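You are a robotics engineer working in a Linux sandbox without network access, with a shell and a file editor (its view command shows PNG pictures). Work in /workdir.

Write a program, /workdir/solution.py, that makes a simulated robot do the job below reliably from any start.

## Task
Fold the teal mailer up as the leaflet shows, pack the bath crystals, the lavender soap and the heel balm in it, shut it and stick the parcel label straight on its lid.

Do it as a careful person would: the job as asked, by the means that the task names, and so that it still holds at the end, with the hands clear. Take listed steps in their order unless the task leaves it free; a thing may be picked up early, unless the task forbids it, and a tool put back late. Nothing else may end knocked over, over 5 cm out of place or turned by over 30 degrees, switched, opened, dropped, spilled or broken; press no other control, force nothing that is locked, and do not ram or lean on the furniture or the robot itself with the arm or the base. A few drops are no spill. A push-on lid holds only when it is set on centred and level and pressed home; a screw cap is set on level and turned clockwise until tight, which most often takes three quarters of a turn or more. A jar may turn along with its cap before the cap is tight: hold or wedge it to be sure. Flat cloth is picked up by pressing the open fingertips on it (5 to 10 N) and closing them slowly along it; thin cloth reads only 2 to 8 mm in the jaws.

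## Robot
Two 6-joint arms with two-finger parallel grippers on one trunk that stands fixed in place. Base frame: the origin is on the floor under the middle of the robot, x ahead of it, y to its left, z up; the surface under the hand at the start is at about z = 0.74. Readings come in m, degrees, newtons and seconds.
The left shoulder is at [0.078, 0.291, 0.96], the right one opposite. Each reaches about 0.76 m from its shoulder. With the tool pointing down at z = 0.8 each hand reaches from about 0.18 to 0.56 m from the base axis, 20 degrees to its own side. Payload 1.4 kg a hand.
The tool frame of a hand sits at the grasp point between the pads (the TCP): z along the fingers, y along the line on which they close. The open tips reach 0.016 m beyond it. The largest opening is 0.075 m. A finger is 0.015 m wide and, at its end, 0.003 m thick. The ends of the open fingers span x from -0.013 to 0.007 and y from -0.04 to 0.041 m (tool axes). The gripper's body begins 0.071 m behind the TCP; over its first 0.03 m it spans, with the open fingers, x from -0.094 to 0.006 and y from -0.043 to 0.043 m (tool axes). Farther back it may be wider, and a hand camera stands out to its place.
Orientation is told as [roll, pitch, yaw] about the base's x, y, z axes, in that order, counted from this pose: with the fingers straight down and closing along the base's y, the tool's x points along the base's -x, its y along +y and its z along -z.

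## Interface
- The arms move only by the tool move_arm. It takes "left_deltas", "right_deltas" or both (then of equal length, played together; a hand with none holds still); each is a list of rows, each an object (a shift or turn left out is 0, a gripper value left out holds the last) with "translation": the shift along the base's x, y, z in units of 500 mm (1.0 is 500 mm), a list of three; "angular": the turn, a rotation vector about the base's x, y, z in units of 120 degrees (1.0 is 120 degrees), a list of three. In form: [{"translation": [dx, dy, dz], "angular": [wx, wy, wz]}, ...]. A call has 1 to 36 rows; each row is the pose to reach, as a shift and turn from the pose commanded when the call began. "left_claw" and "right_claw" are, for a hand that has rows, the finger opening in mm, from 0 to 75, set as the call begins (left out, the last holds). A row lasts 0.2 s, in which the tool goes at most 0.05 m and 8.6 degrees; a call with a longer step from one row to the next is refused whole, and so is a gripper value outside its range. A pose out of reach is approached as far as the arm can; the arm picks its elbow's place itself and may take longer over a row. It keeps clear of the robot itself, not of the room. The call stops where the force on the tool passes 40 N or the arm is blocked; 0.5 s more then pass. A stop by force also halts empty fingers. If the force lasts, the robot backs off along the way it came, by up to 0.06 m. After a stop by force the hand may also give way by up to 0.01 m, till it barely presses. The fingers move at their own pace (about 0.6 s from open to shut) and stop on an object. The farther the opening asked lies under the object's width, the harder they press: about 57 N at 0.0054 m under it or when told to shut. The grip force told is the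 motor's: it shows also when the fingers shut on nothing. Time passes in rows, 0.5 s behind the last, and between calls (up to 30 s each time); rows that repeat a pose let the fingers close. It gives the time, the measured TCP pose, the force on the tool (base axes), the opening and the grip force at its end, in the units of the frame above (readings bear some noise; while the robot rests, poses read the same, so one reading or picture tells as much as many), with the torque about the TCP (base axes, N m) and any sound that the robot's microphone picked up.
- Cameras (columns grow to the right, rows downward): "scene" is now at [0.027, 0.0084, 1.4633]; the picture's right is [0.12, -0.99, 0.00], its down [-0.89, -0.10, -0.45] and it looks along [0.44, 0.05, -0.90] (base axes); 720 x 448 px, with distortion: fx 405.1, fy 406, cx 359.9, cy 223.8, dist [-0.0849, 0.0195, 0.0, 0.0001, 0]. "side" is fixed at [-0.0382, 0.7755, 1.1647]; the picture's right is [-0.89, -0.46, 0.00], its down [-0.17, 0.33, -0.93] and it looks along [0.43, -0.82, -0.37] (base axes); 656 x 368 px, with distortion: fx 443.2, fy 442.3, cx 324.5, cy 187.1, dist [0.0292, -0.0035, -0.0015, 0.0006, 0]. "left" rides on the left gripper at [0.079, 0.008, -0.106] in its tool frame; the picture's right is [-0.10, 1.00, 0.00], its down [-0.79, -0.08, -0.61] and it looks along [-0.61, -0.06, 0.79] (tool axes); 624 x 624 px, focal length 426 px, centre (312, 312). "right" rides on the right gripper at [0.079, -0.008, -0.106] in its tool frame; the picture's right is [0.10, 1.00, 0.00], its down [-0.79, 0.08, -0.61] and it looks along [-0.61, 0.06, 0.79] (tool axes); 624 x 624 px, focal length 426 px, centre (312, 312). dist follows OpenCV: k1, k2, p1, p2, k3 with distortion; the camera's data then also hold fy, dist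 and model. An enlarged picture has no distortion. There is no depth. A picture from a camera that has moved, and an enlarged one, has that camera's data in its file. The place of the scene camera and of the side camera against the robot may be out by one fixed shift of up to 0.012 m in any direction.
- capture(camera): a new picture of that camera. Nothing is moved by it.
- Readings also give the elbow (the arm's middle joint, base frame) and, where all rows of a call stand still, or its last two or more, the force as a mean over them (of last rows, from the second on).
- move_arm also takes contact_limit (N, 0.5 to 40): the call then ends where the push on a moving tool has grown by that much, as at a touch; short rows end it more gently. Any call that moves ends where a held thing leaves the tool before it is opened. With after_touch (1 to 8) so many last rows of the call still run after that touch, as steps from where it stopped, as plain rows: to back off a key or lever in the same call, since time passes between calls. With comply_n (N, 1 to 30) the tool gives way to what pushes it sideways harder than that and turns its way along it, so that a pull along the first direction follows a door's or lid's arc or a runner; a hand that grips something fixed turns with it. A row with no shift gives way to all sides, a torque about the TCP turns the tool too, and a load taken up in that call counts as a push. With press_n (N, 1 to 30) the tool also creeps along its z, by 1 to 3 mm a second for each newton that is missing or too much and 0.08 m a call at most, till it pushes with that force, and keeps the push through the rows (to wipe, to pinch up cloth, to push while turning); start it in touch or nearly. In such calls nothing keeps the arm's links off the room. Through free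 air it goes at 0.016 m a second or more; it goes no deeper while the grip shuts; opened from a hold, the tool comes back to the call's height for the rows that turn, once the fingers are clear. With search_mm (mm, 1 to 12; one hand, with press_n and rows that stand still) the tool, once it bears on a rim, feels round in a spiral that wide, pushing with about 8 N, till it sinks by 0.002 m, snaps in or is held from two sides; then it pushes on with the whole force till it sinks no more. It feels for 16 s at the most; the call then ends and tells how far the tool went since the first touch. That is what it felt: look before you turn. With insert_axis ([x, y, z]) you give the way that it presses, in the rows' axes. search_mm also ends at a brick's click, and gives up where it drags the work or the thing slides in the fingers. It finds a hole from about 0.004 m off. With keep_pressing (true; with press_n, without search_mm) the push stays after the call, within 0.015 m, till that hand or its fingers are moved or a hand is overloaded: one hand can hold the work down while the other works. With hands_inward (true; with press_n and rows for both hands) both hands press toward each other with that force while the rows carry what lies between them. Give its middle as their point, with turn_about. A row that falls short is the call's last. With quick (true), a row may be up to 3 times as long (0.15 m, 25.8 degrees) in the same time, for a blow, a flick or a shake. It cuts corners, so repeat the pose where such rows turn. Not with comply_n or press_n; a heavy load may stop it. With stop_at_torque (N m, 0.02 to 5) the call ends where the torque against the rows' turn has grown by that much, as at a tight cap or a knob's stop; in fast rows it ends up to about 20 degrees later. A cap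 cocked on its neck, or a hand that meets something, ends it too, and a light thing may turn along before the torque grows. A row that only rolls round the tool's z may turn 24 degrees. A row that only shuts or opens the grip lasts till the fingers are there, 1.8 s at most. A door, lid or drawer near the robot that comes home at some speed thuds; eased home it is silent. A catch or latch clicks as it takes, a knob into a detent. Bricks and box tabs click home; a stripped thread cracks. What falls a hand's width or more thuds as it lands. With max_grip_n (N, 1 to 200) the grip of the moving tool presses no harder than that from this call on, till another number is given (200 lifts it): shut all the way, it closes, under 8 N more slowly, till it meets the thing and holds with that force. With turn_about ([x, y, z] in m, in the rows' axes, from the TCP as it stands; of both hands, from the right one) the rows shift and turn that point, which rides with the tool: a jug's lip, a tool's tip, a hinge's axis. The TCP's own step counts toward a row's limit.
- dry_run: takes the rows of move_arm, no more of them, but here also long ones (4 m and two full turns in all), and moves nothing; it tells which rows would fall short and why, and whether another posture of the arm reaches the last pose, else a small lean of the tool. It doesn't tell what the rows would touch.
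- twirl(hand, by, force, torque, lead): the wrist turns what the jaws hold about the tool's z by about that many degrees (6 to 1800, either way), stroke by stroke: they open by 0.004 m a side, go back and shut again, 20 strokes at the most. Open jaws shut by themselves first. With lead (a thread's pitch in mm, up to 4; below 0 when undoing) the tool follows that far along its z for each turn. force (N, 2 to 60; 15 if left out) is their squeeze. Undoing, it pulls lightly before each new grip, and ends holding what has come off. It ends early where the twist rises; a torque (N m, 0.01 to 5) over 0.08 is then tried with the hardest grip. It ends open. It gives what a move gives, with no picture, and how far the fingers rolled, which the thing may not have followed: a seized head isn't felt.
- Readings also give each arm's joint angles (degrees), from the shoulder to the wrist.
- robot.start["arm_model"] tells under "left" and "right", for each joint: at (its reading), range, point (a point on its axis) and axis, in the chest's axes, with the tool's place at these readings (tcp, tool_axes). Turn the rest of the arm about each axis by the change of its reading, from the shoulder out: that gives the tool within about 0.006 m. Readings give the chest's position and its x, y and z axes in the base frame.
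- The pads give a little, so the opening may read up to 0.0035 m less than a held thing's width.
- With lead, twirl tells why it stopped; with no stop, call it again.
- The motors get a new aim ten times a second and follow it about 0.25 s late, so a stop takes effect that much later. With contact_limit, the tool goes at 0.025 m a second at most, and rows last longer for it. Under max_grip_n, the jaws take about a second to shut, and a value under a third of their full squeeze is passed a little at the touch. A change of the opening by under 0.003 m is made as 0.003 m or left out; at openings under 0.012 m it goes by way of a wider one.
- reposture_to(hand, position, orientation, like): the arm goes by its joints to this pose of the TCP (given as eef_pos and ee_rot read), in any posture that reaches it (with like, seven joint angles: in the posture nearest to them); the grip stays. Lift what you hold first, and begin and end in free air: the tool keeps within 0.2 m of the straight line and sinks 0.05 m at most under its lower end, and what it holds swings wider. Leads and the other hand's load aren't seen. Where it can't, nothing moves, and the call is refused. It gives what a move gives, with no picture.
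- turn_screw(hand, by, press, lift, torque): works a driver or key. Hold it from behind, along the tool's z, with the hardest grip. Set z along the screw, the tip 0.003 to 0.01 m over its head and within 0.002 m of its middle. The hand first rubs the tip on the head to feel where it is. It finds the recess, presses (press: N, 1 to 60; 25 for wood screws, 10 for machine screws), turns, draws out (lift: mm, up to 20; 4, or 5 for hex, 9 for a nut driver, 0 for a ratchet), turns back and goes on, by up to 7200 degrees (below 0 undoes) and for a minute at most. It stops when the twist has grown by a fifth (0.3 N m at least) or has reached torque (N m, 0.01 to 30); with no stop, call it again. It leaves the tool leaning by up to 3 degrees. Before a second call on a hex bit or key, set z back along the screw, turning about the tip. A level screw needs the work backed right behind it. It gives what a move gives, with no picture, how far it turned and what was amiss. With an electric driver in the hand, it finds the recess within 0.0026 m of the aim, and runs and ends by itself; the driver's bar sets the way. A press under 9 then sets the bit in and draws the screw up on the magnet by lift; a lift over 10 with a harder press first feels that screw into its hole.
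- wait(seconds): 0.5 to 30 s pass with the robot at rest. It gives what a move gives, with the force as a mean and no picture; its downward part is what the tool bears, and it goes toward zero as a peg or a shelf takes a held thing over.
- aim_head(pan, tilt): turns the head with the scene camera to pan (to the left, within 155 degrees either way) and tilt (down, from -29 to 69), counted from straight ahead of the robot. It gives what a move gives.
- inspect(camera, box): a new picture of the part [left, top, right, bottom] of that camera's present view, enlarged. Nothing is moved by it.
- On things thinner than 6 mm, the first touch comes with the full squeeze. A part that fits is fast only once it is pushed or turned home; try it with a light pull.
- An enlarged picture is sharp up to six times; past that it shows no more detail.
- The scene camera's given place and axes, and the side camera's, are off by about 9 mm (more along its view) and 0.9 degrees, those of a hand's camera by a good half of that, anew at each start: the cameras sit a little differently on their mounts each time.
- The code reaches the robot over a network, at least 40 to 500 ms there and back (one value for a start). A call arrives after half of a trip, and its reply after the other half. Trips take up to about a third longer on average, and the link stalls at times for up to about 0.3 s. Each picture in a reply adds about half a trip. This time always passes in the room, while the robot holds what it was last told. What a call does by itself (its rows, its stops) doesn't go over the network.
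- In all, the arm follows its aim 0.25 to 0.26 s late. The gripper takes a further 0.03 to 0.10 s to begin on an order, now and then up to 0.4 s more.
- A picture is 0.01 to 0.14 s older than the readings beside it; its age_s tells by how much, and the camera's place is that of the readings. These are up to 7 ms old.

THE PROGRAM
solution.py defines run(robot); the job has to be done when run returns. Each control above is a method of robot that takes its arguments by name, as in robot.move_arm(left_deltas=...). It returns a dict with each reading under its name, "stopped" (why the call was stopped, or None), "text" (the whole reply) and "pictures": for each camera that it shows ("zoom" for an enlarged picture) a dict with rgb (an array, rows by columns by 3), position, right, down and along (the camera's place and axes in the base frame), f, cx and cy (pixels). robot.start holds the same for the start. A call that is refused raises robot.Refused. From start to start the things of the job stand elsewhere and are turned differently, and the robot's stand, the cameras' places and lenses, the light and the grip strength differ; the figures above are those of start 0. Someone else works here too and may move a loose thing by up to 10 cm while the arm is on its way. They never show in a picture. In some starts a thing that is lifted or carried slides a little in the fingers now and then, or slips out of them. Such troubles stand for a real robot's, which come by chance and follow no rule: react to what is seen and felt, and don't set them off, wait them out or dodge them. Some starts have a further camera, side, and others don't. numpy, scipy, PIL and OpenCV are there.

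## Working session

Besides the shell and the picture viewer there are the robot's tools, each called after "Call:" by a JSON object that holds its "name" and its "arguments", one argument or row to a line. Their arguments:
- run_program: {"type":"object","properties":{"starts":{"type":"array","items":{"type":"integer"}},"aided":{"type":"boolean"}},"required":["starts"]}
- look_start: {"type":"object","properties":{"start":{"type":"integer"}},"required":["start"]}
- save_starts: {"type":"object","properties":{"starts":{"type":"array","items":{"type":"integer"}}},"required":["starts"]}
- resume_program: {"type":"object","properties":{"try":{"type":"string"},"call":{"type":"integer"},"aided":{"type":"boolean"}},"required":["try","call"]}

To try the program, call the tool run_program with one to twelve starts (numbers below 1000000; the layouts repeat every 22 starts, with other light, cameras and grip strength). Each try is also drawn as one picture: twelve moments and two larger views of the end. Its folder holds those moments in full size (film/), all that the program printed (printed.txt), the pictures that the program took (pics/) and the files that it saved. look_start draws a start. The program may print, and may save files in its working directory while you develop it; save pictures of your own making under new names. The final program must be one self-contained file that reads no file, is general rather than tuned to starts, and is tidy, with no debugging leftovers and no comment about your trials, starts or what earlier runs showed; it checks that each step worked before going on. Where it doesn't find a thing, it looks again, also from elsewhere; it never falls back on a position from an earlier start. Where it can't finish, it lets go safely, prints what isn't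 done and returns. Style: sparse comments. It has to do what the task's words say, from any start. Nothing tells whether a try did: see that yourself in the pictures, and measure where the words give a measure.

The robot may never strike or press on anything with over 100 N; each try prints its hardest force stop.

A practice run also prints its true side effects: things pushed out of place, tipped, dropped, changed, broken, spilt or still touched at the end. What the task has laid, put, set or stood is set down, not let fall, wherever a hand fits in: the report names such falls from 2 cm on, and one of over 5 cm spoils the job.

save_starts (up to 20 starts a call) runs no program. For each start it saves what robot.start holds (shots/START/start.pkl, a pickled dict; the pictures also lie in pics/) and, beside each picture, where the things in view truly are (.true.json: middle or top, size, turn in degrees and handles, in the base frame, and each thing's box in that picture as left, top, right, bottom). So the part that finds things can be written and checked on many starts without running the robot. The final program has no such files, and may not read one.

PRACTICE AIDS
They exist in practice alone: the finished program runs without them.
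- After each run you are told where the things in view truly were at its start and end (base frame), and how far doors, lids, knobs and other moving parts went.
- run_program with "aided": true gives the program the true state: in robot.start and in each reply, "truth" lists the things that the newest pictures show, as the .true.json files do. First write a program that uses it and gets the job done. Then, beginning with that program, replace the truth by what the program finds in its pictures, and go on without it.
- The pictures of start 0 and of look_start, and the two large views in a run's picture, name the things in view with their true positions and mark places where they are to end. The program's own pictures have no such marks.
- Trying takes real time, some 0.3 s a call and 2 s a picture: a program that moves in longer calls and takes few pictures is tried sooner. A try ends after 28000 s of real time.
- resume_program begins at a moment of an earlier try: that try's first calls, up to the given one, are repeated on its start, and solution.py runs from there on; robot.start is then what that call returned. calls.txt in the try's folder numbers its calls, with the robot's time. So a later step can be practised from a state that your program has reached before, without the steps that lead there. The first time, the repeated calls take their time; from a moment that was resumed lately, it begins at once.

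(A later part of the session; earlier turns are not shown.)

```bash
cd /workdir; cat src/10_base.py src/40_arm.py src/50_cell.py
```

```text
"""Fold a card mailer, pack three cartons in it, shut it and stick the parcel label on its lid."""
import re

import cv2
import numpy as np
from numpy import cos, degrees, radians, sin
from numpy.linalg import norm
from scipy import ndimage, optimize
from scipy.spatial.transform import Rotation

TABLE = 0.74
CARD = 0.0028
UP = np.array([0, 0, 1.0])
SIDES = {1: 'L', -1: 'R'}


class Trouble(Exception):
    """A step did not go as it should."""


class OutOfReach(Trouble):
    pass


def vec(*values):
    return np.array(values, float)


def unit(v):
    return np.asarray(v, float) / (norm(v) + 1e-12)


def turn(w):
    """Rotation matrix of a rotation vector."""
    a = np.sqrt(w[0] ** 2 + w[1] ** 2 + w[2] ** 2) + 1e-12
    K = np.array([[0, -w[2], w[1]], [w[2], 0, -w[0]], [-w[1], w[0], 0]]) / a
    return np.eye(3) + sin(a) * K + (1 - cos(a)) * K @ K


def rotvec(R):
    return Rotation.from_matrix(R).as_rotvec()


def angle_about(axis, a, b):
    return np.arctan2(axis @ np.cross(a, b), a @ b - (a @ axis) * (b @ axis))


def yawed(angle):
    return turn(UP * radians(angle))


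def wrapped(angle, period=360):
    return (angle + period / 2) % period - period / 2


def tool_axes(along, camera_side):
    z = unit(along)
    x = unit(camera_side - z * np.dot(camera_side, z))
    return np.c_[x, np.cross(z, x), z]


def grip_axes(yaw=0, forward=0, left=0):
    """Fingers down and turned by yaw, then the tips swung forward and to the left (degrees)."""
    return turn(radians([left, -forward, 0])) @ yawed(yaw) @ np.diag([-1.0, 1, -1])


TIP = 0.016
JOINTS = [0, 1, 3, 4, 5, 6]
FRICTION_LAG = radians([.2, .7, .5, .35, .36, .4])
STIFFNESS = vec(70, 70, 70, 11, 12, 9)
NO_LOAD = np.zeros(3)
CAMERA, PALM = vec(.078, 0, -.126), vec(.006, 0, -.079)
HAND = vec(*[(x, y, -back) for x, back in ((0, 0), (.007, .04), (-.045, .04), (.007, .08), (-.045, .08), (-.095, .062), (-.095, .117))
             for y in (-.045, 0, .045)], *[(x, y, -back) for x in (.06, .095) for y in (-.022, .022) for back in (.111, .141)])


class Link:
    """The robot and its newest readings."""

    def __init__(self, robot):
        self.robot, self.last, self.arms, self.obstacles = robot, robot.start, [], []
        self.clicks = self.moves = 0

    def call(self, name, **args):
        reply = getattr(self.robot, name)(**args)
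        self.moves += name == 'move_arm'
        if 'left_joint angles' in reply:
            self.last = reply
            self.clicks += ''.join(re.findall('heard:.*', reply['text'])).count('click')
        return reply

    def play(self, plans, carrying=False, **options):
        """Run plans of (joints, load) together; tells why they were stopped, if they were."""
        arms, slips, length = list(plans), 0, max(map(len, plans.values()))
        todo = [np.array(aims) for aims in zip(*(arm.aims(arm.stretched(plan, length)) for arm, plan in plans.items()))]
        while todo:
            steps, before = [], np.array([arm.aim for arm in arms])
            for aims in todo:
                count = int(max(arm.stride(a, b) for arm, a, b in zip(arms, before, aims))) + 1
                steps += [before + (aims - before) * k / count for k in range(1, count + 1)]
                before = aims
            rows = {arm.name + '_deltas': arm.rows([aims[k] for aims in steps[:36]]) for k, arm in enumerate(arms)}
            reply = self.call('move_arm', **rows, **options)
            stop, todo = reply['stopped'], steps[36:]
            for other in self.arms:
                if stop and other not in arms and other.load.any() and other.force() @ other.load > -.5 * other.load @ other.load:
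                    other.aim = other.read()
                    other.stay()
            if stop and 'left the tool' in stop and not carrying and slips < 3:
                todo, slips = steps[min(int(re.search(r'row (\d+)|$', stop)[1] or 36), len(steps)) - 1:], slips + 1
                for arm in arms:
                    arm.aim = arm.read()
            elif stop or 'out of reach' in reply['text']:
                for arm in arms:
                    arm.resync()
                return stop or 'out of reach'
        return None

    def push(self, paths, step=.008, opening=None, **options):
        """A move that is meant to meet something."""
        if opening is not None:
            options.update({arm.name + '_claw': float(np.clip(opening * 1000, 0, 75)) for arm in paths})
        return self.play({arm: arm.plan(path, step) for arm, path in paths.items()}, **options)

    def follow(self, courses, most=12, gain=.7):
        """Work along (point, axes, load, frame[, opening]) stops; the load that was missing turns on with the frame."""
        extra = {arm: np.zeros(3) for arm in courses}
        for stops in zip(*courses.values()):
            paths = {arm: [(p, R, load + frame @ extra[arm])] for arm, (p, R, load, frame, *_) in zip(courses, stops)}
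            stop = self.push(paths, opening=(*stops[0], None)[4])
            if stop:
                raise Trouble(f'the arm was stopped: {stop}')
            for arm, (p, _, _, frame, *_) in zip(courses, stops):
                J = arm.chain(arm.goal)[2][:3]
                extra[arm] += gain * frame.T @ np.linalg.solve(J / STIFFNESS @ J.T + 1e-3 * np.eye(3), p - arm.pose()[0])
                extra[arm] *= min(1, most / (norm(extra[arm]) + 1e-9))


class Arm:
    """One arm. Poses are those of the true fingertips; the readings differ by joint offsets."""

    def __init__(self, link, name):
        self.link, self.name, self.side = link, name, 1 if name == 'left' else -1
        model, chest = link.last['arm_model'][name], np.array(link.last['chest position'])
        self.home = radians(model['at'])[JOINTS]
        self.range = radians(model['range'])[JOINTS]
        self.points = np.array(model['point'])[JOINTS] + chest
        self.axes = np.array([unit(model['axis'][k]) for k in JOINTS])
        self.tool = Rotation.from_matrix(np.array(model['tool_axes']).T).as_matrix()
        self.tip = np.array(model['tcp']) + chest + self.tool[:, 2] * TIP
        self.offset, self.mount, self.lever = np.zeros(6), np.zeros(6), np.zeros(3)
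        self.resync()
        link.arms.append(self)

    def resync(self):
        """After a stop: the command lies as far beyond the readings as the remaining load tells."""
        self.goal, self.aim, self.drag, self.load = self.read(), self.read(), np.zeros(6), NO_LOAD
        if norm(self.force()) > 9:
            _, R, J = self.chain(self.goal)
            torque = self.link.last[self.name + '_torque'] - np.cross(R[:, 2] * TIP, self.force())
            self.aim, self.load = self.goal - np.r_[self.force(), torque] @ J / STIFFNESS, -self.force()

    def read(self):
        return radians(self.link.last[self.name + '_joint angles'])[JOINTS]

    def force(self):
        return np.array(self.link.last[self.name + '_ft_force'])

    def width(self):
        return self.link.last[self.name + '_gripper_width']

    def chain(self, q):
        R, t, points, axes = np.eye(3), np.zeros(3), [], []
        for point, axis, angle in zip(self.points, self.axes, q - self.home):
            points.append(R @ point + t)
            axes.append(R @ axis)
            step = turn(axis * angle)
            R, t = R @ step, t + R @ (point - step @ point)
        tip = R @ self.tip + t
        return tip, R @ self.tool, np.vstack([np.cross(axes, tip - points).T, np.transpose(axes)])

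    def pose(self, q=None):
        return self.chain((self.read() if q is None else q) + self.offset)[:2]

    def solve(self, p, R):
        """The readings at which the fingertips have this pose."""
        P, A, n = self.points, self.axes, self.axes[1]
        home = P[5] + A[5] * ((P[4] - P[5]) @ A[5])
        wrist = p + R @ self.tool.T @ (home - self.tip) - P[0]
        swing = angle_about(A[0], home - P[0], wrist)
        back = turn(-A[0] * swing)
        hand = back @ R @ self.tool.T
        pitch = angle_about(n, np.cross(n, A[5]), np.cross(n, hand @ A[5]))
        hand = turn(-n * pitch) @ hand
        yaw = angle_about(A[4], A[5], hand @ A[5])
        roll = angle_about(A[5], A[4], turn(-A[4] * yaw) @ hand @ A[4])
        upper, fore, both = (v - n * (v @ n) for v in (
            P[2] - P[1], P[3] - P[2], back @ wrist + P[0] - turn(n * pitch) @ (home - P[3]) - P[1]))
        bend = (both @ both - upper @ upper - fore @ fore) / (2 * norm(upper) * norm(fore))
        elbow = np.arccos(np.clip(bend, -1, 1)) - angle_about(n, upper, fore)
        shoulder = angle_about(n, upper + turn(n * elbow) @ fore, both)
        q = wrapped(self.home + (swing, shoulder, elbow, pitch - shoulder - elbow, yaw, roll) - self.offset, 2 * np.pi)
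        if abs(bend) > .999 or self.spare(q) < 3:
            raise OutOfReach(f'the {self.name} hand cannot reach {np.round(p, 3)}')
        return q

    def spare(self, q):
        return degrees(np.minimum(q - self.range[:, 0], self.range[:, 1] - q).min())

    def reaches(self, *poses, spare=6):
        """Whether at all these poses the joints have room, and the hand keeps off the trunk and the obstacles."""
        for p, R, *_ in poses:
            x, _, z = p + R @ CAMERA
            if x < .195 and z < .88 or any(block.gaps(p + HAND @ R.T).min() < .01 for block in self.link.obstacles):
                return False
            try:
                if self.spare(self.solve(p, R)) < spare:
                    return False
            except OutOfReach:
                return False
        return True

    def choose(self, path, options):
        """The path of the first option that is within reach all along."""
        for stops in map(path, options):
            if self.reaches(*stops):
                return stops
        raise OutOfReach(f'the {self.name} hand cannot reach {np.round(stops[0][0], 3)}')

    def plan(self, path, step):
        """Joints and loads along straight lines through (point, axes) or (point, axes, force to push with)."""
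        (p0, R0), load0, plan = self.pose(self.goal), self.load, []
        for p, R, load in ((*stop, NO_LOAD)[:3] for stop in path):
            w = rotvec(R @ R0.T)
            count = int(max(norm(p - p0) / step, degrees(norm(w)) / min(5.5, step * 600), norm(load - load0) / 1.5)) + 1
            for k in np.arange(1, count + 1) / count:
                plan.append((self.solve(p0 + (p - p0) * k, turn(w * k) @ R0), load0 + (load - load0) * k))
            p0, R0, load0 = p, R, load
        return plan

    def stretched(self, plan, length):
        table = np.array([np.r_[q, load] for q, load in [(self.goal, self.load), *plan]])
        at = np.linspace(0, len(plan), length + 1)[1:]
        table = np.array([np.interp(at, range(len(table)), column) for column in table.T]).T
        return [(row[:6], row[6:]) for row in table]

    def aims(self, plan):
        """Commands that lead the soft joints by their friction and by what they yield under the load."""
        aims = []
        for q, load in plan:
            self.drag = np.clip(self.drag + (q - self.goal) / radians(.1), -1, 1)
            self.goal, self.load = q, load
            _, R, J = self.chain(q)
            aim = q + self.drag * FRICTION_LAG + np.r_[load, np.cross(R @ self.lever, load)] @ J / STIFFNESS
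            aims.append(np.clip(aim, self.range[:, 0] + .01, self.range[:, 1] - .01))
        return aims

    def stride(self, a, b):
        """The way between two commands, in longest rows."""
        (p0, R0, _), (p1, R1, _) = self.chain(a), self.chain(b)
        return max(norm(p1 - p0) / .044, degrees(norm(rotvec(R1 @ R0.T))) / 8)

    def rows(self, aims):
        p0, R0, _ = self.chain(self.aim)
        rows = []
        for self.aim in aims:
            p, R, _ = self.chain(self.aim)
            shift = p - p0 - (R[:, 2] - R0[:, 2]) * TIP
            rows.append({'translation': list(shift / .5), 'angular': list(degrees(rotvec(R @ R0.T)) / 120)})
        return rows

    def play(self, plan, opening=None, **options):
        if opening is not None:
            options[self.name + '_claw'] = float(np.clip(opening * 1000, 0, 75))
        return self.link.play({self: plan}, **options)

    def stay(self, rows=1, **options):
        return self.play([(self.goal, self.load)] * rows, **options)

    def settle(self, before, tolerance):
        """In free air: learn from the readings where the command lies, and make good the rest."""
        goal = self.goal
        for attempt in range(4):
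            if norm(self.force()) > 7:
                break
            now = self.read()
            moved = (now - before) * self.drag > radians(.15)
            self.aim = np.where(moved, self.aim + .4 * (now + self.drag * FRICTION_LAG - self.aim), self.aim)
            self.aim = np.clip(self.aim, now - 1.6 * FRICTION_LAG, now + 1.6 * FRICTION_LAG)
            (p, R), (want, axes) = self.pose(), self.pose(goal)
            if attempt == 3 or norm(p - want) + .03 * norm(rotvec(R @ axes.T)) < tolerance:
                break
            before, self.goal = now, now
            self.play([(goal, NO_LOAD)])

    def free(self, plan, opening=None, tolerance=.004):
        before = self.read()
        stop, self.lever = self.play(plan, opening), np.zeros(3)
        if stop:
            raise Trouble(f'the {self.name} arm was stopped: {stop}')
        self.settle(before, tolerance)

    def line(self, *path, step=.025, opening=None, tolerance=.004):
        self.free(self.plan(path, step), opening, tolerance)

    def push(self, *path, **options):
        return self.link.push({self: path}, **options)

    def follow(self, stops, most=12):
        self.link.follow({self: stops}, most)

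    def touch(self, p, R, limit=3):
        return self.push((p, R), step=.004, contact_limit=limit) is not None

    def swing(self, p, R, opening=None, tolerance=.02):
        """Go to a pose by the joints, keeping the fingertips as high as at the lower end."""
        start, end = self.goal, self.solve(p, R)
        floor = min(self.pose(start)[0][2], p[2]) - .005
        poses = [self.pose(start + (end - start) * k) for k in np.linspace(0, 1, 41)]
        size = max(max(norm(b[0] - a[0]) / .033, degrees(norm(rotvec(b[1] @ a[1].T))) / 6) for a, b in zip(poses, poses[1:]))
        plan = []
        for k in np.linspace(0, 1, int(40 * size) + 2)[1:]:
            q = start + (end - start) * k
            at, axes = self.pose(q)
            plan.append((q if at[2] >= floor else self.solve(vec(at[0], at[1], floor), axes), NO_LOAD))
        self.free(plan, opening, tolerance)

    def shoot(self):
        """A picture with the camera's given pose in the tool's frame, and the readings."""
        pic, q = prepared(self.link.call('capture', camera=self.name)['pictures'][self.name]), self.read()
        (p, R, _), (eye, axes) = self.chain(q), camera_pose(pic)
        return with_pose(pic, R.T @ (eye - p), R.T @ axes), q

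    def eye(self, pic, q, offset, mount):
        (p, R, _), (eye, axes) = self.chain(q + offset), camera_pose(pic)
        return p + R @ (eye + mount[:3]), R @ turn(mount[3:]) @ axes

    def look(self):
        pic, q = self.shoot()
        return with_pose(pic, *self.eye(pic, q, self.offset, self.mount))




SURVEY = [(-.07, .06, .18, 0, 0, 0), (-.03, .10, .12, -70, 0, 0), (-.07, .02, .12, 45, 0, 0), (-.06, .06, .11, 0, 25, 0),
          (.0, .08, .11, 0, -15, 0), (-.04, .0, .11, -20, 0, -35), (.06, .12, .11, -120, 0, 0), (-.02, .12, .11, -70, 30, 0)]
HEAD_POSES = [(0, 60), (25, 55), (-25, 55), (0, 45)]
PARKING = vec(.27, .42, .95)
DWELL = 22


class Cell:
    """Both arms, the head camera and what is known of the mailer."""

    def __init__(self, robot):
        self.link = Link(robot)
        self.arms = {1: Arm(self.link, 'left'), -1: Arm(self.link, 'right')}
        self.head_error, self.view, self.taken = np.zeros(6), None, (None, 0)
        self.state = {'x': .42, 'y': 0, 'yaw': 0}

    def way(self, u, v, z=0):
        return yawed(self.state['yaw']) @ vec(u, v, z)

    def at(self, u, v, z=0):
        """A point of the mailer's frame; z counts from the table."""
        return vec(self.state['x'], self.state['y'], TABLE) + self.way(u, v, z)

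    def axes(self, yaw=0, forward=0, left=0):
        return yawed(self.state['yaw']) @ grip_axes(yaw, forward, left)

    def spot(self, name, u, v, z=0, **angles):
        """Where a point of the flat blank lies now."""
        R, t = placed({**self.state, **angles})[name]
        return R @ vec(u, v, z) + t

    def above(self, arm, p, R, height):
        top, inward = vec(p[0], p[1], max(p[2], TABLE + height)), unit((arm.points[0] - p) * (1, 1, 0))
        return next((top + inward * k for k in (0, .015, .03, .05, .07) if arm.reaches((top + inward * k, R))), top)

    def rise(self, arm, height=.13, opening=None):
        p, R = arm.pose(arm.goal)
        if arm.load.any():
            arm.push((p, R))
        if p[2] < TABLE + height:
            arm.line((self.above(arm, p, R, height), R), opening=opening, tolerance=.02)

    def hover(self, arm, p, R, opening=None, height=.13):
        """Come down on a pose from above, or as steeply as the arm's reach allows."""
        self.rise(arm, height)
        arm.swing(self.above(arm, p, R, height), R, opening)
        arm.line((p, R))

    def nip(self, arm, thickness, grip):
        """Shut the jaws, and make sure that they hold something of this thickness."""
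        for _ in range(6):
            before = arm.width()
            arm.stay(2, opening=0, max_grip_n=grip)
            if abs(arm.width() - before) < .0006:
                break
        if not max(thickness - .005, .001) < arm.width() < thickness + .004:
            raise Trouble(f'the {arm.name} hand has no proper hold')

    def let_go(self, arm, opening, away):
        p, R = arm.pose(arm.goal)
        arm.push((p, R))
        arm.stay(2, opening=opening)
        arm.line((p + away, R), tolerance=.02)

    def park(self, arm):
        if norm(arm.pose(arm.goal)[0] - PARKING * (1, arm.side, 1)) > .03:
            arm.swing(PARKING * (1, arm.side, 1), grip_axes(), opening=.075, tolerance=.05)

    def clear(self, *arms):
        """Take hands out of the way, round the front of an upright lid."""
        for arm in arms or self.arms.values():
            self.rise(arm)
            p, R = arm.pose(arm.goal)
            u, v, z = (p - self.at(0, 0)) @ yawed(self.state['yaw'])
            if self.state.get('back', 0) > 30 and v * arm.side < .19:
                arm.line((self.above(arm, self.at(min(u, -.02), .2 * arm.side, z), R, 0), R), tolerance=.03)
            self.park(arm)

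    def withdraw(self):
        """Loosen both grips and lift the hands off whatever they touch."""
        for arm in self.arms.values():
            for lift in (.01, .03):
                p, R = arm.pose(arm.goal)
                if p[2] < TABLE + .2 and arm.reaches((p - R[:, 2] * lift, R)):
                    arm.push((p - R[:, 2] * lift, R), opening=max(arm.width(), .012) + .006, max_grip_n=60)
        self.clear()

    def until(self, complaint, done, work, tries=3):
        """Repeat a piece of work until it is seen to be done."""
        while not done():
            if not tries:
                raise Trouble(complaint)
            tries -= 1
            try:
                work()
            except Trouble as trouble:
                self.note('TROUBLE', trouble)
                self.withdraw()

    def overview(self, head=HEAD_POSES[0]):
        if (head, self.link.moves) == self.taken:
            return self.view
        if head != self.taken[0]:
            self.link.call('aim_head', pan=head[0], tilt=head[1])
            self.link.call('wait', seconds=.5)
        self.view = moved_camera(prepared(self.link.call('capture', camera='scene')['pictures']['scene']), self.head_error)
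        self.taken = head, self.link.moves
        return self.view

    def closer(self, centre, width):
        """An enlarged head picture of the surroundings of a point."""
        uv = project(self.view, Block(centre, 0, vec(width, width, .02)).corners())
        box = np.r_[uv.min(0).clip(0), np.minimum(uv.max(0), self.view['rgb'].shape[1::-1])]
        reply = self.link.call('inspect', camera='scene', box=[int(edge) for edge in box])
        return moved_camera(prepared(reply['pictures']['zoom']), self.head_error)

    def fitted(self, state, pic, loose=()):
        """The share of the outline that fits, and the state with place and loose creases laid on the picture."""
        keys = ['x', 'y', 'yaw', *loose]
        x, _, share = fit_outline(lambda x: [({**state, **dict(zip(keys, x))}, pic)], [state.get(key, 0) for key in keys],
                                  [.01, .01, 3] + [15] * len(loose), (16, 10, 6, 4, 3))
        return share, {**state, **dict(zip(keys, x))}

    def track(self, *loose):
        share, self.state = self.fitted(self.state, self.overview(), loose)
        self.note('track', self.state, share)
        return share

    def observe(self, *loose, rivals=({},)):
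        """With the hands away: follow the mailer in the likeliest of some states, and seek it anew if it has gone."""
        def rated(state):
            share, state = self.fitted(state, self.view, loose)
            return overlap(self.view, state) + .3 * share, share, state

        def sought(state):
            return match_mailer(self.view, state, state['yaw'] + np.arange(-48, 49, 4))[1]

        self.clear()
        for head in HEAD_POSES:
            self.overview(head)
            fits = [rated({**self.state, **rival}) for rival in rivals]
            if max(fit[0] for fit in fits) < 1.06:
                fits += [rated(sought(fit[2])) for fit in fits]
            rating, share, state = max(fits, key=lambda fit: fit[0])
            self.note('observe', state, share, rating)
            if rating > .85:
                self.state = state
                return share
        raise Trouble('the mailer was not seen as it should be')

    def find_blank(self):
        self.clear()
        for head in HEAD_POSES:
            score, self.state = match_mailer(self.overview(head), self.state, range(-180, 180, 4))
            if score > .55:
                return
        raise Trouble('the flat mailer was not found')

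    def survey(self, arm, shots):
        count = 0
        for x, y, z, yaw, forward, left in SURVEY:
            try:
                arm.swing(vec(min(self.state['x'], .42) + x, self.state['y'] + y * arm.side, TABLE + z),
                          grip_axes(yaw * arm.side, forward, left * arm.side))
            except OutOfReach:
                continue
            self.link.call('wait', seconds=.5)
            raw, q = arm.shoot()
            pic, guess = with_pose(raw, *arm.eye(raw, q, arm.offset, arm.mount)), self.state
            if count == 0:
                guess = match_mailer(pic, guess, guess['yaw'] + np.arange(-16, 17, 2))[1]
            found = eye_over_blank(pic, guess, (40, 28, 20, 14, 10, 6, 4, 3))
            self.note('survey', arm.name, found[3])
            if found[3] > .35:
                shots.append((arm, raw, q, found))
                count += 1
                self.adjust(shots, 2)
        self.park(arm)
        return count

    def calibrate(self):
        """The flat blank is the target that shows the arms' joint offsets and the cameras' errors."""
        for _ in range(3):
            self.head_error, self.taken = np.zeros(6), (None, 0)
            for arm in self.arms.values():
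                arm.offset, arm.mount = np.zeros((2, 6))
            self.find_blank()
            shots = [(None, self.view, None, eye_over_blank(self.view, self.state, (10, 6, 4, 3, 3)))]
            if all(self.survey(arm, shots) >= 4 for arm in self.arms.values()):
                misfit, before = self.adjust(shots, 8), self.at(.1, 0)
                if self.observe() > .7 and norm(self.at(.1, 0) - before) < .008 and misfit < 2:
                    return
        raise Trouble('the cameras did not agree on the place of the mailer')

    def adjust(self, shots, rounds):
        sigma = np.r_[1, 1, 60, ([.04] * 6 + [.004] * 3 + [.008] * 3) * 2, [.012] * 3 + [.015] * 3]
        slots = {self.arms[1]: 3, self.arms[-1]: 15}

        def misses(z):
            x = z * sigma
            origin, frame, parts = vec(x[0], x[1], TABLE), yawed(x[2]), [z[3:]]
            for arm, pic, q, (p, R, weight, _) in shots:
                if arm:
                    eye, axes = arm.eye(pic, q, *x[slots[arm]:slots[arm] + 12].reshape(2, 6))
                else:
                    eye, axes = camera_pose(moved_camera(pic, x[27:]))
                parts.append(weight @ np.r_[frame.T @ (eye - origin) - p, rotvec(frame.T @ axes @ R.T)])
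            return np.concatenate(parts)

        start = [self.state[key] for key in ('x', 'y', 'yaw')] + [v for arm in slots for v in (*arm.offset, *arm.mount)]
        fit = optimize.least_squares(misses, np.r_[start, self.head_error] / sigma, max_nfev=rounds + 1)
        x = fit.x * sigma
        self.state, self.head_error = dict(zip(('x', 'y', 'yaw'), x)), x[27:]
        for arm, k in slots.items():
            arm.offset, arm.mount = x[k:k + 12].reshape(2, 6)
        self.note('adjust', np.sqrt(np.mean(fit.fun ** 2)))
        return np.sqrt(np.mean(fit.fun ** 2))

    def note(self, *words):
        pass
```

```bash
cd /workdir; cat src/60_fold.py src/70_shut.py
```

```text
LID_TOP = .0655


def crease_moment(angle, length):
    return length * (.22 + .013 * angle)


class Folder(Cell):
    """Turns the flat blank into an open box."""

    def angle(self, name):
        """Look how far a crease is folded."""
        self.observe()
        if self.state.get(name, 0) > 30:
            angle, score = gauge(self.view, self.state, name, np.arange(-10., 125, 2))
            self.state[name] = angle if score > .1 else 10
        self.state = self.fitted(self.state, self.view, [name] * int(self.state.get(name, 0) < 45))[1]
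        self.note('angle', name, self.state[name])
        return self.state[name]

    def land(self, arm, p, R, opening):
        self.hover(arm, p + UP * .015, R, opening)
        if not arm.touch(p - UP * .012, R):
            raise Trouble('the card was not felt under the fingers')

    def pin(self, side, u, v):
        """Hold the blank down with both fingertips of one hand, which leans away from the other."""
        arm = self.arms[side]
        self.land(arm, self.at(u, v * side, CARD + .003), self.axes(-90 * side, 0, -30 * side), .075)
        arm.push((*arm.pose(), -UP * 20))
        arm.stay(4, press_n=25, keep_pressing=True, insert_axis=[0, 0, -1])
        self.track()

    def slide(self, x, y):
        """Drag the blank square to a place, with the fingertips of each hand on a side wall."""
        origin, spin, courses = self.at(0, 0), -self.state['yaw'], {}
        shift = vec(x, y, TABLE) - origin
        shares = np.r_[0, np.linspace(0, 1, int((norm(shift) + .14 * abs(radians(spin))) / .025) + 2)[1:], 1, 1]
        for side, arm in self.arms.items():
            p = self.at(-.02, .135 * side, CARD)

            def course(lean):
                return [(origin + shift * k + yawed(spin * k) @ (p - origin), yawed(spin * k) @ self.axes(0, lean),
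                         -UP * 6, np.eye(3)) for k in shares]

            courses[arm] = arm.choose(course, (12, 22, 32, 0))
            self.hover(arm, p + UP * .008, courses[arm][0][1], .05)
        self.link.follow(courses, 4)
        self.state.update(x=x, y=y, yaw=0)
        self.link.push({arm: [course[-1][:2]] for arm, course in courses.items()})

    def lies_at(self, x, y, slack):
        self.observe()
        return np.hypot(self.state['x'] - x, self.state['y'] - y) < slack and abs(self.state['yaw']) < 3.5

    def bring(self, x, y, slack=.01):
        self.until('the blank is not in its working place', lambda: self.lies_at(x, y, slack), lambda: self.slide(x, y), 4)

    def crease(self, arm, name, point):
        """A point on the crease of a lying panel, the way out over the panel, and along the crease from the arm."""
        hinge, along = self.at(*point), self.way(*PANELS[name][2])
        return hinge, np.cross(UP, along), along * np.sign(along @ (hinge - arm.points[0]))

    def pry(self, arm, name, point, radius, leans):
        """Raise a lying panel a little: one fingertip pins its neighbour, the other grips its edge and tilts up."""
        hinge, out, away = self.crease(arm, name, point)
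        slip = (.075 - radius) / 2

        def stroke(lean):
            def hand(tilt, opening=.075, force=0, lift=0, shift=0):
                R = tool_axes(out * sin(radians(tilt)) - UP * cos(radians(tilt)) + away * lean, -away)
                pivot = hinge + out * (shift - slip) + UP * (CARD + lift)
                return pivot + R[:, 1] * np.sign(R[:, 1] @ out) * opening / 2, R, -UP * force

            return [hand(-2, lift=.012), hand(-2), hand(-1, force=20),
                    *[hand(tilt, radius + .004, 20) for tilt in (-1, -1, -1, -1, 0, 1, 2, 3, 4, 12)], hand(30, radius, 20, shift=slip),
                    hand(30, .075, 12, shift=slip), hand(25, shift=slip), hand(-2, lift=.03)]

        path, caught = arm.choose(stroke, leans), 0
        self.hover(arm, *path[0][:2], .075)
        for _ in range(4):
            arm.push(*path[1:3])
            arm.push(*path[3:-3], step=.004, opening=radius - .02, max_grip_n=17)
            caught += arm.width() > radius - .012
            arm.push(*path[-3:], opening=.075, step=.012)
            if caught == 2:
                break
        self.note('pry', name, caught, _ + 1)
        self.state[name] = 13

    def turn_over(self, arm, name, point, radius, length, tilt, peak):
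        """Get the outer finger under a raised panel and lay the panel over until its crease has set."""
        hinge, out, away = self.crease(arm, name, point)
        start, inside = self.state[name], radius - .011
        along = -out * sin(radians(tilt)) - UP * cos(radians(tilt))
        depth = min(.011, (radius * sin(radians(start)) - .007) / cos(radians(tilt)))
        angles = np.linspace(start, peak, int((peak - start) / 11) + 2)

        def course(lean):
            R = tool_axes(along + away * lean, -away)

            def finger(r, angle, past=0, share=0, inward=0):
                frame = turn(np.cross(out, UP) * radians(angle))
                tip = hinge + frame @ out * r + along * past - R[:, 1] * np.sign(R[:, 1] @ out) * .02
                return tip, R, frame @ (UP - out * inward) * share * crease_moment(angle, length) / r, frame

            return [finger(radius + .014, max(start - 9, 7)), finger(radius + .003, start, depth),
                    *[finger(radius - .001, a, depth, 1, .4) if a < 90 - tilt else finger(inside, a, 0, 1) for a in angles],
                    *[finger(inside, a, 0, k) for a, k in zip(np.linspace(peak, .5 * peak, 5), (1, .7, .4, .1, 0))],
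                    finger(radius + .025, .5 * peak - 25)]

        stops = arm.choose(course, (.28, .42, .55, .7))
        self.hover(arm, *stops[0][:2], .04)
        arm.push(stops[1][:3], step=.006)
        arm.follow(stops[2:-6])
        self.link.call('wait', seconds=DWELL)
        arm.push(*[stop[:3] for stop in stops[-6:]], step=.012)
        self.state[name] = peak - 58

    def stand_up(self, side, name, point, radius, length, leans, pin, tilt, peak):
        def work():
            if self.state[name] < 9:
                self.pry(self.arms[side], name, point, radius, leans)
            else:
                self.pin(-side, *pin)
                self.turn_over(self.arms[side], name, point, radius, length, tilt, peak)

        self.until(f'the {name} does not stand', lambda: self.angle(name) > peak - 68, work, 5)

    def twist(self, side, peak=152):
        """Pinch a front ear from above and turn it in about its crease."""
        arm, name = self.arms[side], 'front ear' + SIDES[side]

        def hand(angle, lift=0):
            R, t = placed({**self.state, name: angle})[name]
            return R @ vec(-.089 - lift, .135 * side, 0) + t, tool_axes(R[:, 0], -side * R[:, 1])

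        self.pin(-side, .02, .13)
        now = self.state[name]
        start, rest = max(now, 30), peak - 58
        self.hover(arm, hand(now, .04)[0], hand(start)[1], .036)
        arm.line((hand(now)[0], hand(start)[1]), tolerance=.003)
        arm.push(hand(start), step=.004, opening=0, max_grip_n=30)
        self.nip(arm, CARD, 30)
        arm.follow([(*hand(a), NO_LOAD, np.eye(3)) for a in np.linspace(start, peak, int((peak - start) / 25) + 2)[1:]], 5)
        self.link.call('wait', seconds=DWELL)
        arm.push(*[hand(a) for a in np.linspace(peak, rest, 5)], step=.012)
        arm.stay(2, opening=.03)
        arm.line(hand(rest, .06), tolerance=.02)
        self.state[name] = rest

    def raise_back(self, side):
        """The hands take turns at the back ears; the one of this side ends holding the wall up and the mailer down."""
        def hand(who, angle, end, down=0):
            name = 'back ear' + SIDES[who]
            return self.spot(name, .093, .134 * who, **{'back': angle, name: 90}), self.axes(0, angle - end + 43), -UP * down

        now = self.state.get('back', 0)
        turns = [(who, end) for who, end in ((side, 27), (-side, 55), (side, 87)) if end > now + 10]
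        for count, (who, end) in enumerate(turns):
            arm, other = self.arms[who], self.arms[-who]
            p, R, _ = hand(who, now, end)
            self.hover(arm, p + UP * .04, R, .03)
            arm.line((p, R), tolerance=.003)
            self.nip(arm, CARD, 60)
            if count:
                self.let_go(other, .03, -other.pose()[1][:, 2] * .05)
                self.clear(other)
            arm.push(*[hand(who, a, end, np.interp(a, (0, 25, 45), (0, 2, 6))) for a in np.linspace(now, end, 5)], step=.005)
            self.state['back'] = now = end
        self.arms[side].push(hand(side, 87, 87, 11))

    def roll(self, side):
        """The inner finger curls the side wall up and over, the outer one props it, the palm presses the tabs home."""
        arm = self.arms[side]

        def hand(v, z, tilt, opening, inward=0, down=0, lean=.8):
            """The inner fingertip at v and z (mm)."""
            across = self.way(0, side * cos(radians(tilt)), -sin(radians(tilt)))
            R = tool_axes(self.way(lean, -side * sin(radians(tilt)), -cos(radians(tilt))), self.way(-1, 0))
            tip = self.at(.012, side * v / 1000, z / 1000)
            return tip + across * opening / 2000, R, self.way(0, -side * inward, -down), np.eye(3), opening / 1000

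        def straddle(angle, tilt, down, lean=.8):
            """The inner fingertip on the inner wall, which hangs at this angle below level."""
            v, z = 90 - 45 * cos(radians(angle)), 66 - 45 * sin(radians(angle))
            return hand(v, z, tilt, (99.5 - v) / cos(radians(tilt)), 2.5, down, lean)

        def press(force, **jaws):
            (p, R), arm.lever = hand(90, 14, 0, 9, lean=1)[:2], PALM
            for down in np.arange(max(-arm.load[2], 8), 44, 2.5):
                if arm.push((p, R, self.way(.3, -.1 * side, -1) * down), **jaws) or norm(arm.force()) > force:
                    break
            arm.stay(2)

        def seat(grip, force):
            arm.push(hand(90, 25, 0, 9, lean=1)[:3], opening=0, max_grip_n=57)
            arm.push(hand(90, 19, 0, 9, lean=1)[:3], max_grip_n=35)
            if .007 < arm.width() < .012:
                press(force, max_grip_n=grip)
            self.note('seat', arm.width(), arm.force()[2], self.link.clicks - clicks)
            if self.link.clicks > clicks:
                arm.stay(2, opening=.014)
                press(33)
                return True

        clicks = self.link.clicks
        for _ in range(3):
            self.track()
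            self.hover(arm, *hand(243, 8, 45, 0)[:2], 0)
            arm.push(hand(220, 7, 45, 0)[:2], step=.005)
            arm.follow([hand(214, 22, 45, 0, 1, -1), hand(207, 44, 45, 0, 1, -1.5), hand(193, 69, 45, 20, 1, -1.5),
                        hand(174, 88, 45, 40, 1.5, -1), hand(153, 100, 45, 58, 1.5, -.5), hand(130, 104, 45, 72, 1.5),
                        hand(108, 101, 45, 72, 2), hand(88, 93, 45, 72, 2, .5), hand(70, 85, 45, 66, 2, 1),
                        hand(54, 78, 35, 57, 2.5, 1.5), straddle(0, 22, 2), straddle(20, 15, 2.5),
                        straddle(40, 10, 2.5), straddle(58, 5, 2, .9), straddle(74, 0, 1.5, 1)], 3)
            home = seat(6, 30) or seat(9, 33) or seat(4, 35)
            self.let_go(arm, .03, UP * .07)
            self.clear(arm)
            if home:
                self.state.update({name + SIDES[side]: 90 for name in ('outer', 'top', 'inner', 'front ear', 'back ear')}, front=90, back=90)
                return
        raise Trouble('the tabs of a side wall did not click home')

    def clamp(self, side, u, force=10):
        """Pinch a finished side wall and bear down on it."""
        arm, p, R = self.arms[side], self.at(u, .0947 * side, .04), self.axes(0, 33)
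        self.hover(arm, p + UP * .04, R, .035)
        arm.line((p, R), tolerance=.003)
        self.nip(arm, .0095, 40)
        arm.push((p, R, -UP * force))

    def shift_box(self, x, y):
        def work():
            side = 1 if self.state['y'] + y > -.02 else -1
            arm, shut = self.arms[side], self.state.get('lid', 0) > 80
            point, axes = ((0, 0, LID_TOP), (-90 * side, 0, -25 * side)) if shut else ((-.02, .0947 * side, .04), (0, 33))
            if shut:
                self.hover(arm, self.at(*point) + UP * .01, self.axes(*axes), .06)
            else:
                self.clamp(side, point[0], 0)
            start = self.at(*point), self.axes(*axes), -UP * 5 * shut, np.eye(3)
            self.state.update(x=x, y=y, yaw=0)
            arm.follow([start] + [(self.at(*point), self.axes(*axes), *start[2:])] * 3, 2)
            self.let_go(arm, .06 if shut else .035, UP * .05)

        self.until('the box is not in its working place', lambda: self.lies_at(x, y, .012), work)

    def fold(self, ears, walls):
        self.bring(*ears)
        self.stand_up(1, 'front', (-.059, .055), .063, .19, (0, .2, .4), (.052, .075), 27, 141)
        for side in SIDES:
            name = 'front ear' + SIDES[side]
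            self.bring(*ears, .015)
            self.until(f'the {name} is not folded in', lambda: self.angle(name) > 82, lambda: self.twist(side))
        for side in SIDES:
            self.bring(*ears, .02)
            self.stand_up(side, 'back ear' + SIDES[side], (.085, .095 * side), .054, .059, (.3, .42, .55, .7), (.02, .13), 33, 152)
        self.bring(*walls)
        for side, arm in self.arms.items():
            name = 'inner' + SIDES[side]
            self.until(f'the {name} wall does not lift', lambda: self.angle(name) > 9,
                       lambda: self.pry(arm, name, (0, .168 * side), .0605, (.25, .4, .55)))
        self.raise_back(-1)
        self.side_walls()

    def side_walls(self):
        self.roll(1)
        self.let_go(self.arms[-1], .02, UP * .05)
        self.observe()
        self.clamp(1, .005)
        self.roll(-1)
        self.let_go(self.arms[1], .035, UP * .05)
        if self.observe('lid') < .7:
            raise Trouble('the walls do not stand as they should')


class Shutter(Folder):
    """Folds the lid's flaps and shuts the box."""

    def grasp(self, name, u, v, lean, **angles):
        """Fingertips at a point of a flap, pointing toward the box and leaning in from the side by this angle."""
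        R, t = placed({**self.state, **angles})[name]
        outward, lean = vec(0, np.sign(v), 0), radians(lean)
        return R @ vec(u, v, 0) + t, tool_axes(R @ (vec(-cos(lean), 0, 0) - outward * sin(lean)), R @ outward)

    def pinch(self, arm, p, R, opening=.04, depth=.05, grip=60):
        self.hover(arm, p - R[:, 2] * depth, R, opening, p[2] - TABLE + .04)
        arm.line((p, R), tolerance=.003)
        if grip:
            self.nip(arm, CARD, grip)

    def fold_tuck(self, side, peak=128):
        """Pinch the tuck and turn it over while the lid leans back."""
        arm, tuck, lid = self.arms[side], self.state.get('tuck', 0), self.state.get('lid', 0)

        def hand(angle, lid, share=0):
            frame = placed({**self.state, 'lid': lid})['lid'][0]
            force = share * (crease_moment(angle, .164) + crease_moment(abs(lid), .175)) / .1135
            return *self.grasp('tuck', .27, .055 * side, 30, tuck=angle, lid=lid), -frame[:, 2] * force, frame

        self.clamp(-side, -.04)
        self.pinch(arm, hand(tuck, lid)[0], hand(min(max(tuck, 18), 70), lid)[1])
        arm.follow([hand(tuck + (peak - tuck) * k, lid + (78 - peak - lid) * k, 1) for k in np.linspace(0, 1, 7)[1:]], 4)
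        self.link.call('wait', seconds=DWELL)
        rest = peak - 56
        arm.push(hand(rest, 78 - peak, .3)[:3], hand(rest, -20)[:3], hand(rest, 78 - rest)[:3], hand(rest, -12)[:3], step=.012)
        self.let_go(arm, .04, -arm.pose()[1][:, 2] * .05)
        self.state.update(tuck=rest, lid=-15)
        self.clear(arm)
        self.let_go(self.arms[-side], .035, UP * .05)

    def hold_lid(self, side):
        arm = self.arms[side]
        p, R = self.grasp('tuck', .268, .052 * side, 40)
        self.pinch(arm, p, R)
        arm.push((p, R, -UP * 5))

    def fold_wing(self, side, peak=141):
        """One fingertip takes the wing round while the other hand holds the lid."""
        arm, holder, name = self.arms[side], self.arms[-side], 'wing' + SIDES[side]
        self.hold_lid(-side)
        held, now = holder.pose(holder.goal), self.state.get(name, 0)

        def finger(angle, share=1, gap=0):
            frame = placed({**self.state, name: angle})[name][0]
            R = self.grasp(name, .196, .128 * side, 52, lid=0, **{name: np.interp(angle, (0, 90, 150), (5, 60, 80))})[1]
            bulk = abs(frame[:, 2] @ R) @ (.007, .002, 0)
            tip = self.spot(name, .196, .128 * side, -CARD / 2 - bulk - gap, **{name: angle})
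            return tip, R, frame[:, 2] * share * crease_moment(angle, .104) / .041, frame

        def brace(stop):
            return *held, -UP * 5 - .8 * stop[2], np.eye(3)

        self.pinch(arm, *finger(now, gap=.012)[:2], 0, grip=0)
        stops = [finger(angle) for angle in np.linspace(now, peak, int((peak - now) / 14) + 2)[1:]]
        self.link.follow({arm: stops, holder: [brace(stop) for stop in stops]}, 4)
        self.link.call('wait', seconds=DWELL)
        stops = [finger(peak - 60 * k, 1 - k) for k in (.25, .5, .75, 1)] + [finger(peak - 70, 0, .01)]
        self.link.push({arm: [stop[:3] for stop in stops], holder: [brace(stop)[:3] for stop in stops]}, .012)
        p, R = arm.pose(arm.goal)
        arm.line((p - R[:, 2] * .05, R), tolerance=.02)
        self.state[name] = peak - 50
        self.clear(arm)
        self.let_go(holder, .04, -held[1][:, 2] * .05)

    def shut(self, side):
        """One fingertip on the tuck and one on the lid bring the lid down and steer the tuck in."""
        arm, rest, start, v = self.arms[side], self.state['tuck'], self.state['lid'], .008 * side

        def hand(front, tilt, opening, down):
            across = self.way(cos(radians(tilt)), 0, sin(radians(tilt)))
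            R = tool_axes(np.cross(self.way(0, 1), across) - self.way(0, .3 * side), self.way(0, side))
            return front + across * opening / 2 - R[:, 0] * .005, R, -UP * down, yawed(0), opening - .001

        def straddle(lid):
            return hand(self.spot('tuck', .2655, v, -CARD / 2, lid=lid, tuck=rest + 6), 0, .045, 1.5)

        def wedge(lid, tuck, tilt, depth=.051, down=2):
            front, (R, t) = self.spot('tuck', .2355 + depth, v, -CARD / 2, lid=lid, tuck=tuck), placed({**self.state, 'lid': lid})['lid']
            across = self.way(cos(radians(tilt)), 0, sin(radians(tilt)))
            return hand(front, tilt, min(((t - front) @ R[:, 2] - CARD / 2) / (across @ R[:, 2]), .076), down)

        def press(lid, down, tilt=4, opening=.076):
            rear = self.spot('lid', .177, v, -CARD / 2, lid=lid)
            return hand(rear - self.way(cos(radians(tilt)), 0, sin(radians(tilt))) * opening, tilt, opening, down)

        p, R, *_ = straddle(start)
        self.hover(arm, p + UP * .016 + self.way(.003, 0), R, .044, .2)
        arm.follow([straddle(lid) for lid in np.linspace(start + 2, 44, max(int((42 - start) / 6), 1) + 1)] +
                   [wedge(45, rest + 6, -2, .042), wedge(47, rest + 11, -2, .049), wedge(49, 88, 0), wedge(51, 96, 3),
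                    wedge(52, 104, 6), wedge(53, 111, 9), wedge(55, 118, 10, .048)] +
                   [wedge(lid, 118, lid - 46, .047, 3) for lid in range(58, 74, 3)] + [press(73, 4, 12, .065)] +
                   [press(lid, force) for lid, force in ((75, 4), (80, 5), (86, 6), (91, 8), (92, 12))], 2)
        arm.stay(3)
        self.rise(arm, .14)

    def press_lid(self, side):
        arm, p, R = self.arms[side], self.at(-.04, 0, LID_TOP), self.axes(0, 10, -15 * side)
        self.hover(arm, p + UP * .04, R, .05)
        arm.push((p, R), (p, R, -UP * 15))
        arm.stay(3)
        self.rise(arm)

    def tilt_lid(self, side, end=46):
        """Slanted fingers on the lid's ridge draw it forward and keep the box on the table."""
        arm, start = self.arms[side], self.state['lid']

        def hand(lean, lid, share=1, gap=0):
            R, angle = self.axes(0, lean), radians(lid)
            pull = (crease_moment(lid - min(start, 0), .175) / .1135 - 3 * sin(angle)) / cos(angle)
            tip = self.spot('lid', .2365, .01 * side, -CARD / 2, lid=lid) + R @ (-.007 - gap, 0, .017)
            return tip, R, self.way(-pull, 0, -3) * share, np.eye(3)

        stops = arm.choose(lambda lean: [hand(lean, start, 0, .014), *[hand(lean, lid) for lid in np.linspace(start, end, 8)[1:]],
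                                         hand(lean, end - 14, .5), hand(lean, end - 28, 0, .012)], (35, 42))
        self.hover(arm, *stops[0][:2], 0, .215)
        arm.follow(stops[1:-2], 1.2)
        self.link.call('wait', seconds=DWELL)
        arm.push(*[stop[:3] for stop in stops[-2:]])
        self.rise(arm, .21)

    def lid_angle(self):
        tuck = self.state['tuck']
        self.observe('lid', rivals=[{'lid': lid} for lid in range(-15, 80, 18)] + [{'lid': 91, 'tuck': 89}])
        self.state['tuck'] = tuck
        if self.state['lid'] > 68:
            self.state['lid'] = self.lid_from_side(1)
        self.note('angle', 'lid', self.state['lid'])
        return self.state['lid']

    def lid_from_side(self, side):
        """From above, a lid that is nearly down looks shut; a low hand camera sees its slope."""
        arm = self.arms[side]
        self.hover(arm, self.at(0, .15 * side, .1), self.axes(-90 * side, 0, -40 * side), .075)
        self.link.call('wait', seconds=.5)
        pic, fits = arm.look(), []
        for lid in (72, 81, 90):
            x, _, share = fit_outline(lambda x: [({**self.state, 'lid': x[6], 'tuck': 180 - x[6]}, moved_camera(pic, x[:6]))],
                                      [0] * 6 + [lid], [.004] * 3 + [.015] * 3 + [5])
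            fits.append((share, x[6]))
        self.note('side', fits)
        self.clear()
        return max(fits)[1]

    def close(self, place):
        for side in SIDES:
            name = 'wing' + SIDES[side]
            self.shift_box(*place)
            self.until(f'the {name} is not folded', lambda: self.angle(name) > 84, lambda: self.fold_wing(side))
        self.until('the tuck is not folded', lambda: self.angle('tuck') > 62, lambda: self.fold_tuck(1))
        self.shift_box(*place)
        self.until('the lid does not lean forward', lambda: self.lid_angle() > 11, lambda: self.tilt_lid(1))
        self.until('the lid is not shut', lambda: self.lid_angle() > 87.5,
                   lambda: self.shut(1) if self.state['lid'] < 68 else self.press_lid(1), 4)
        self.state.update(lid=91, tuck=89)
```

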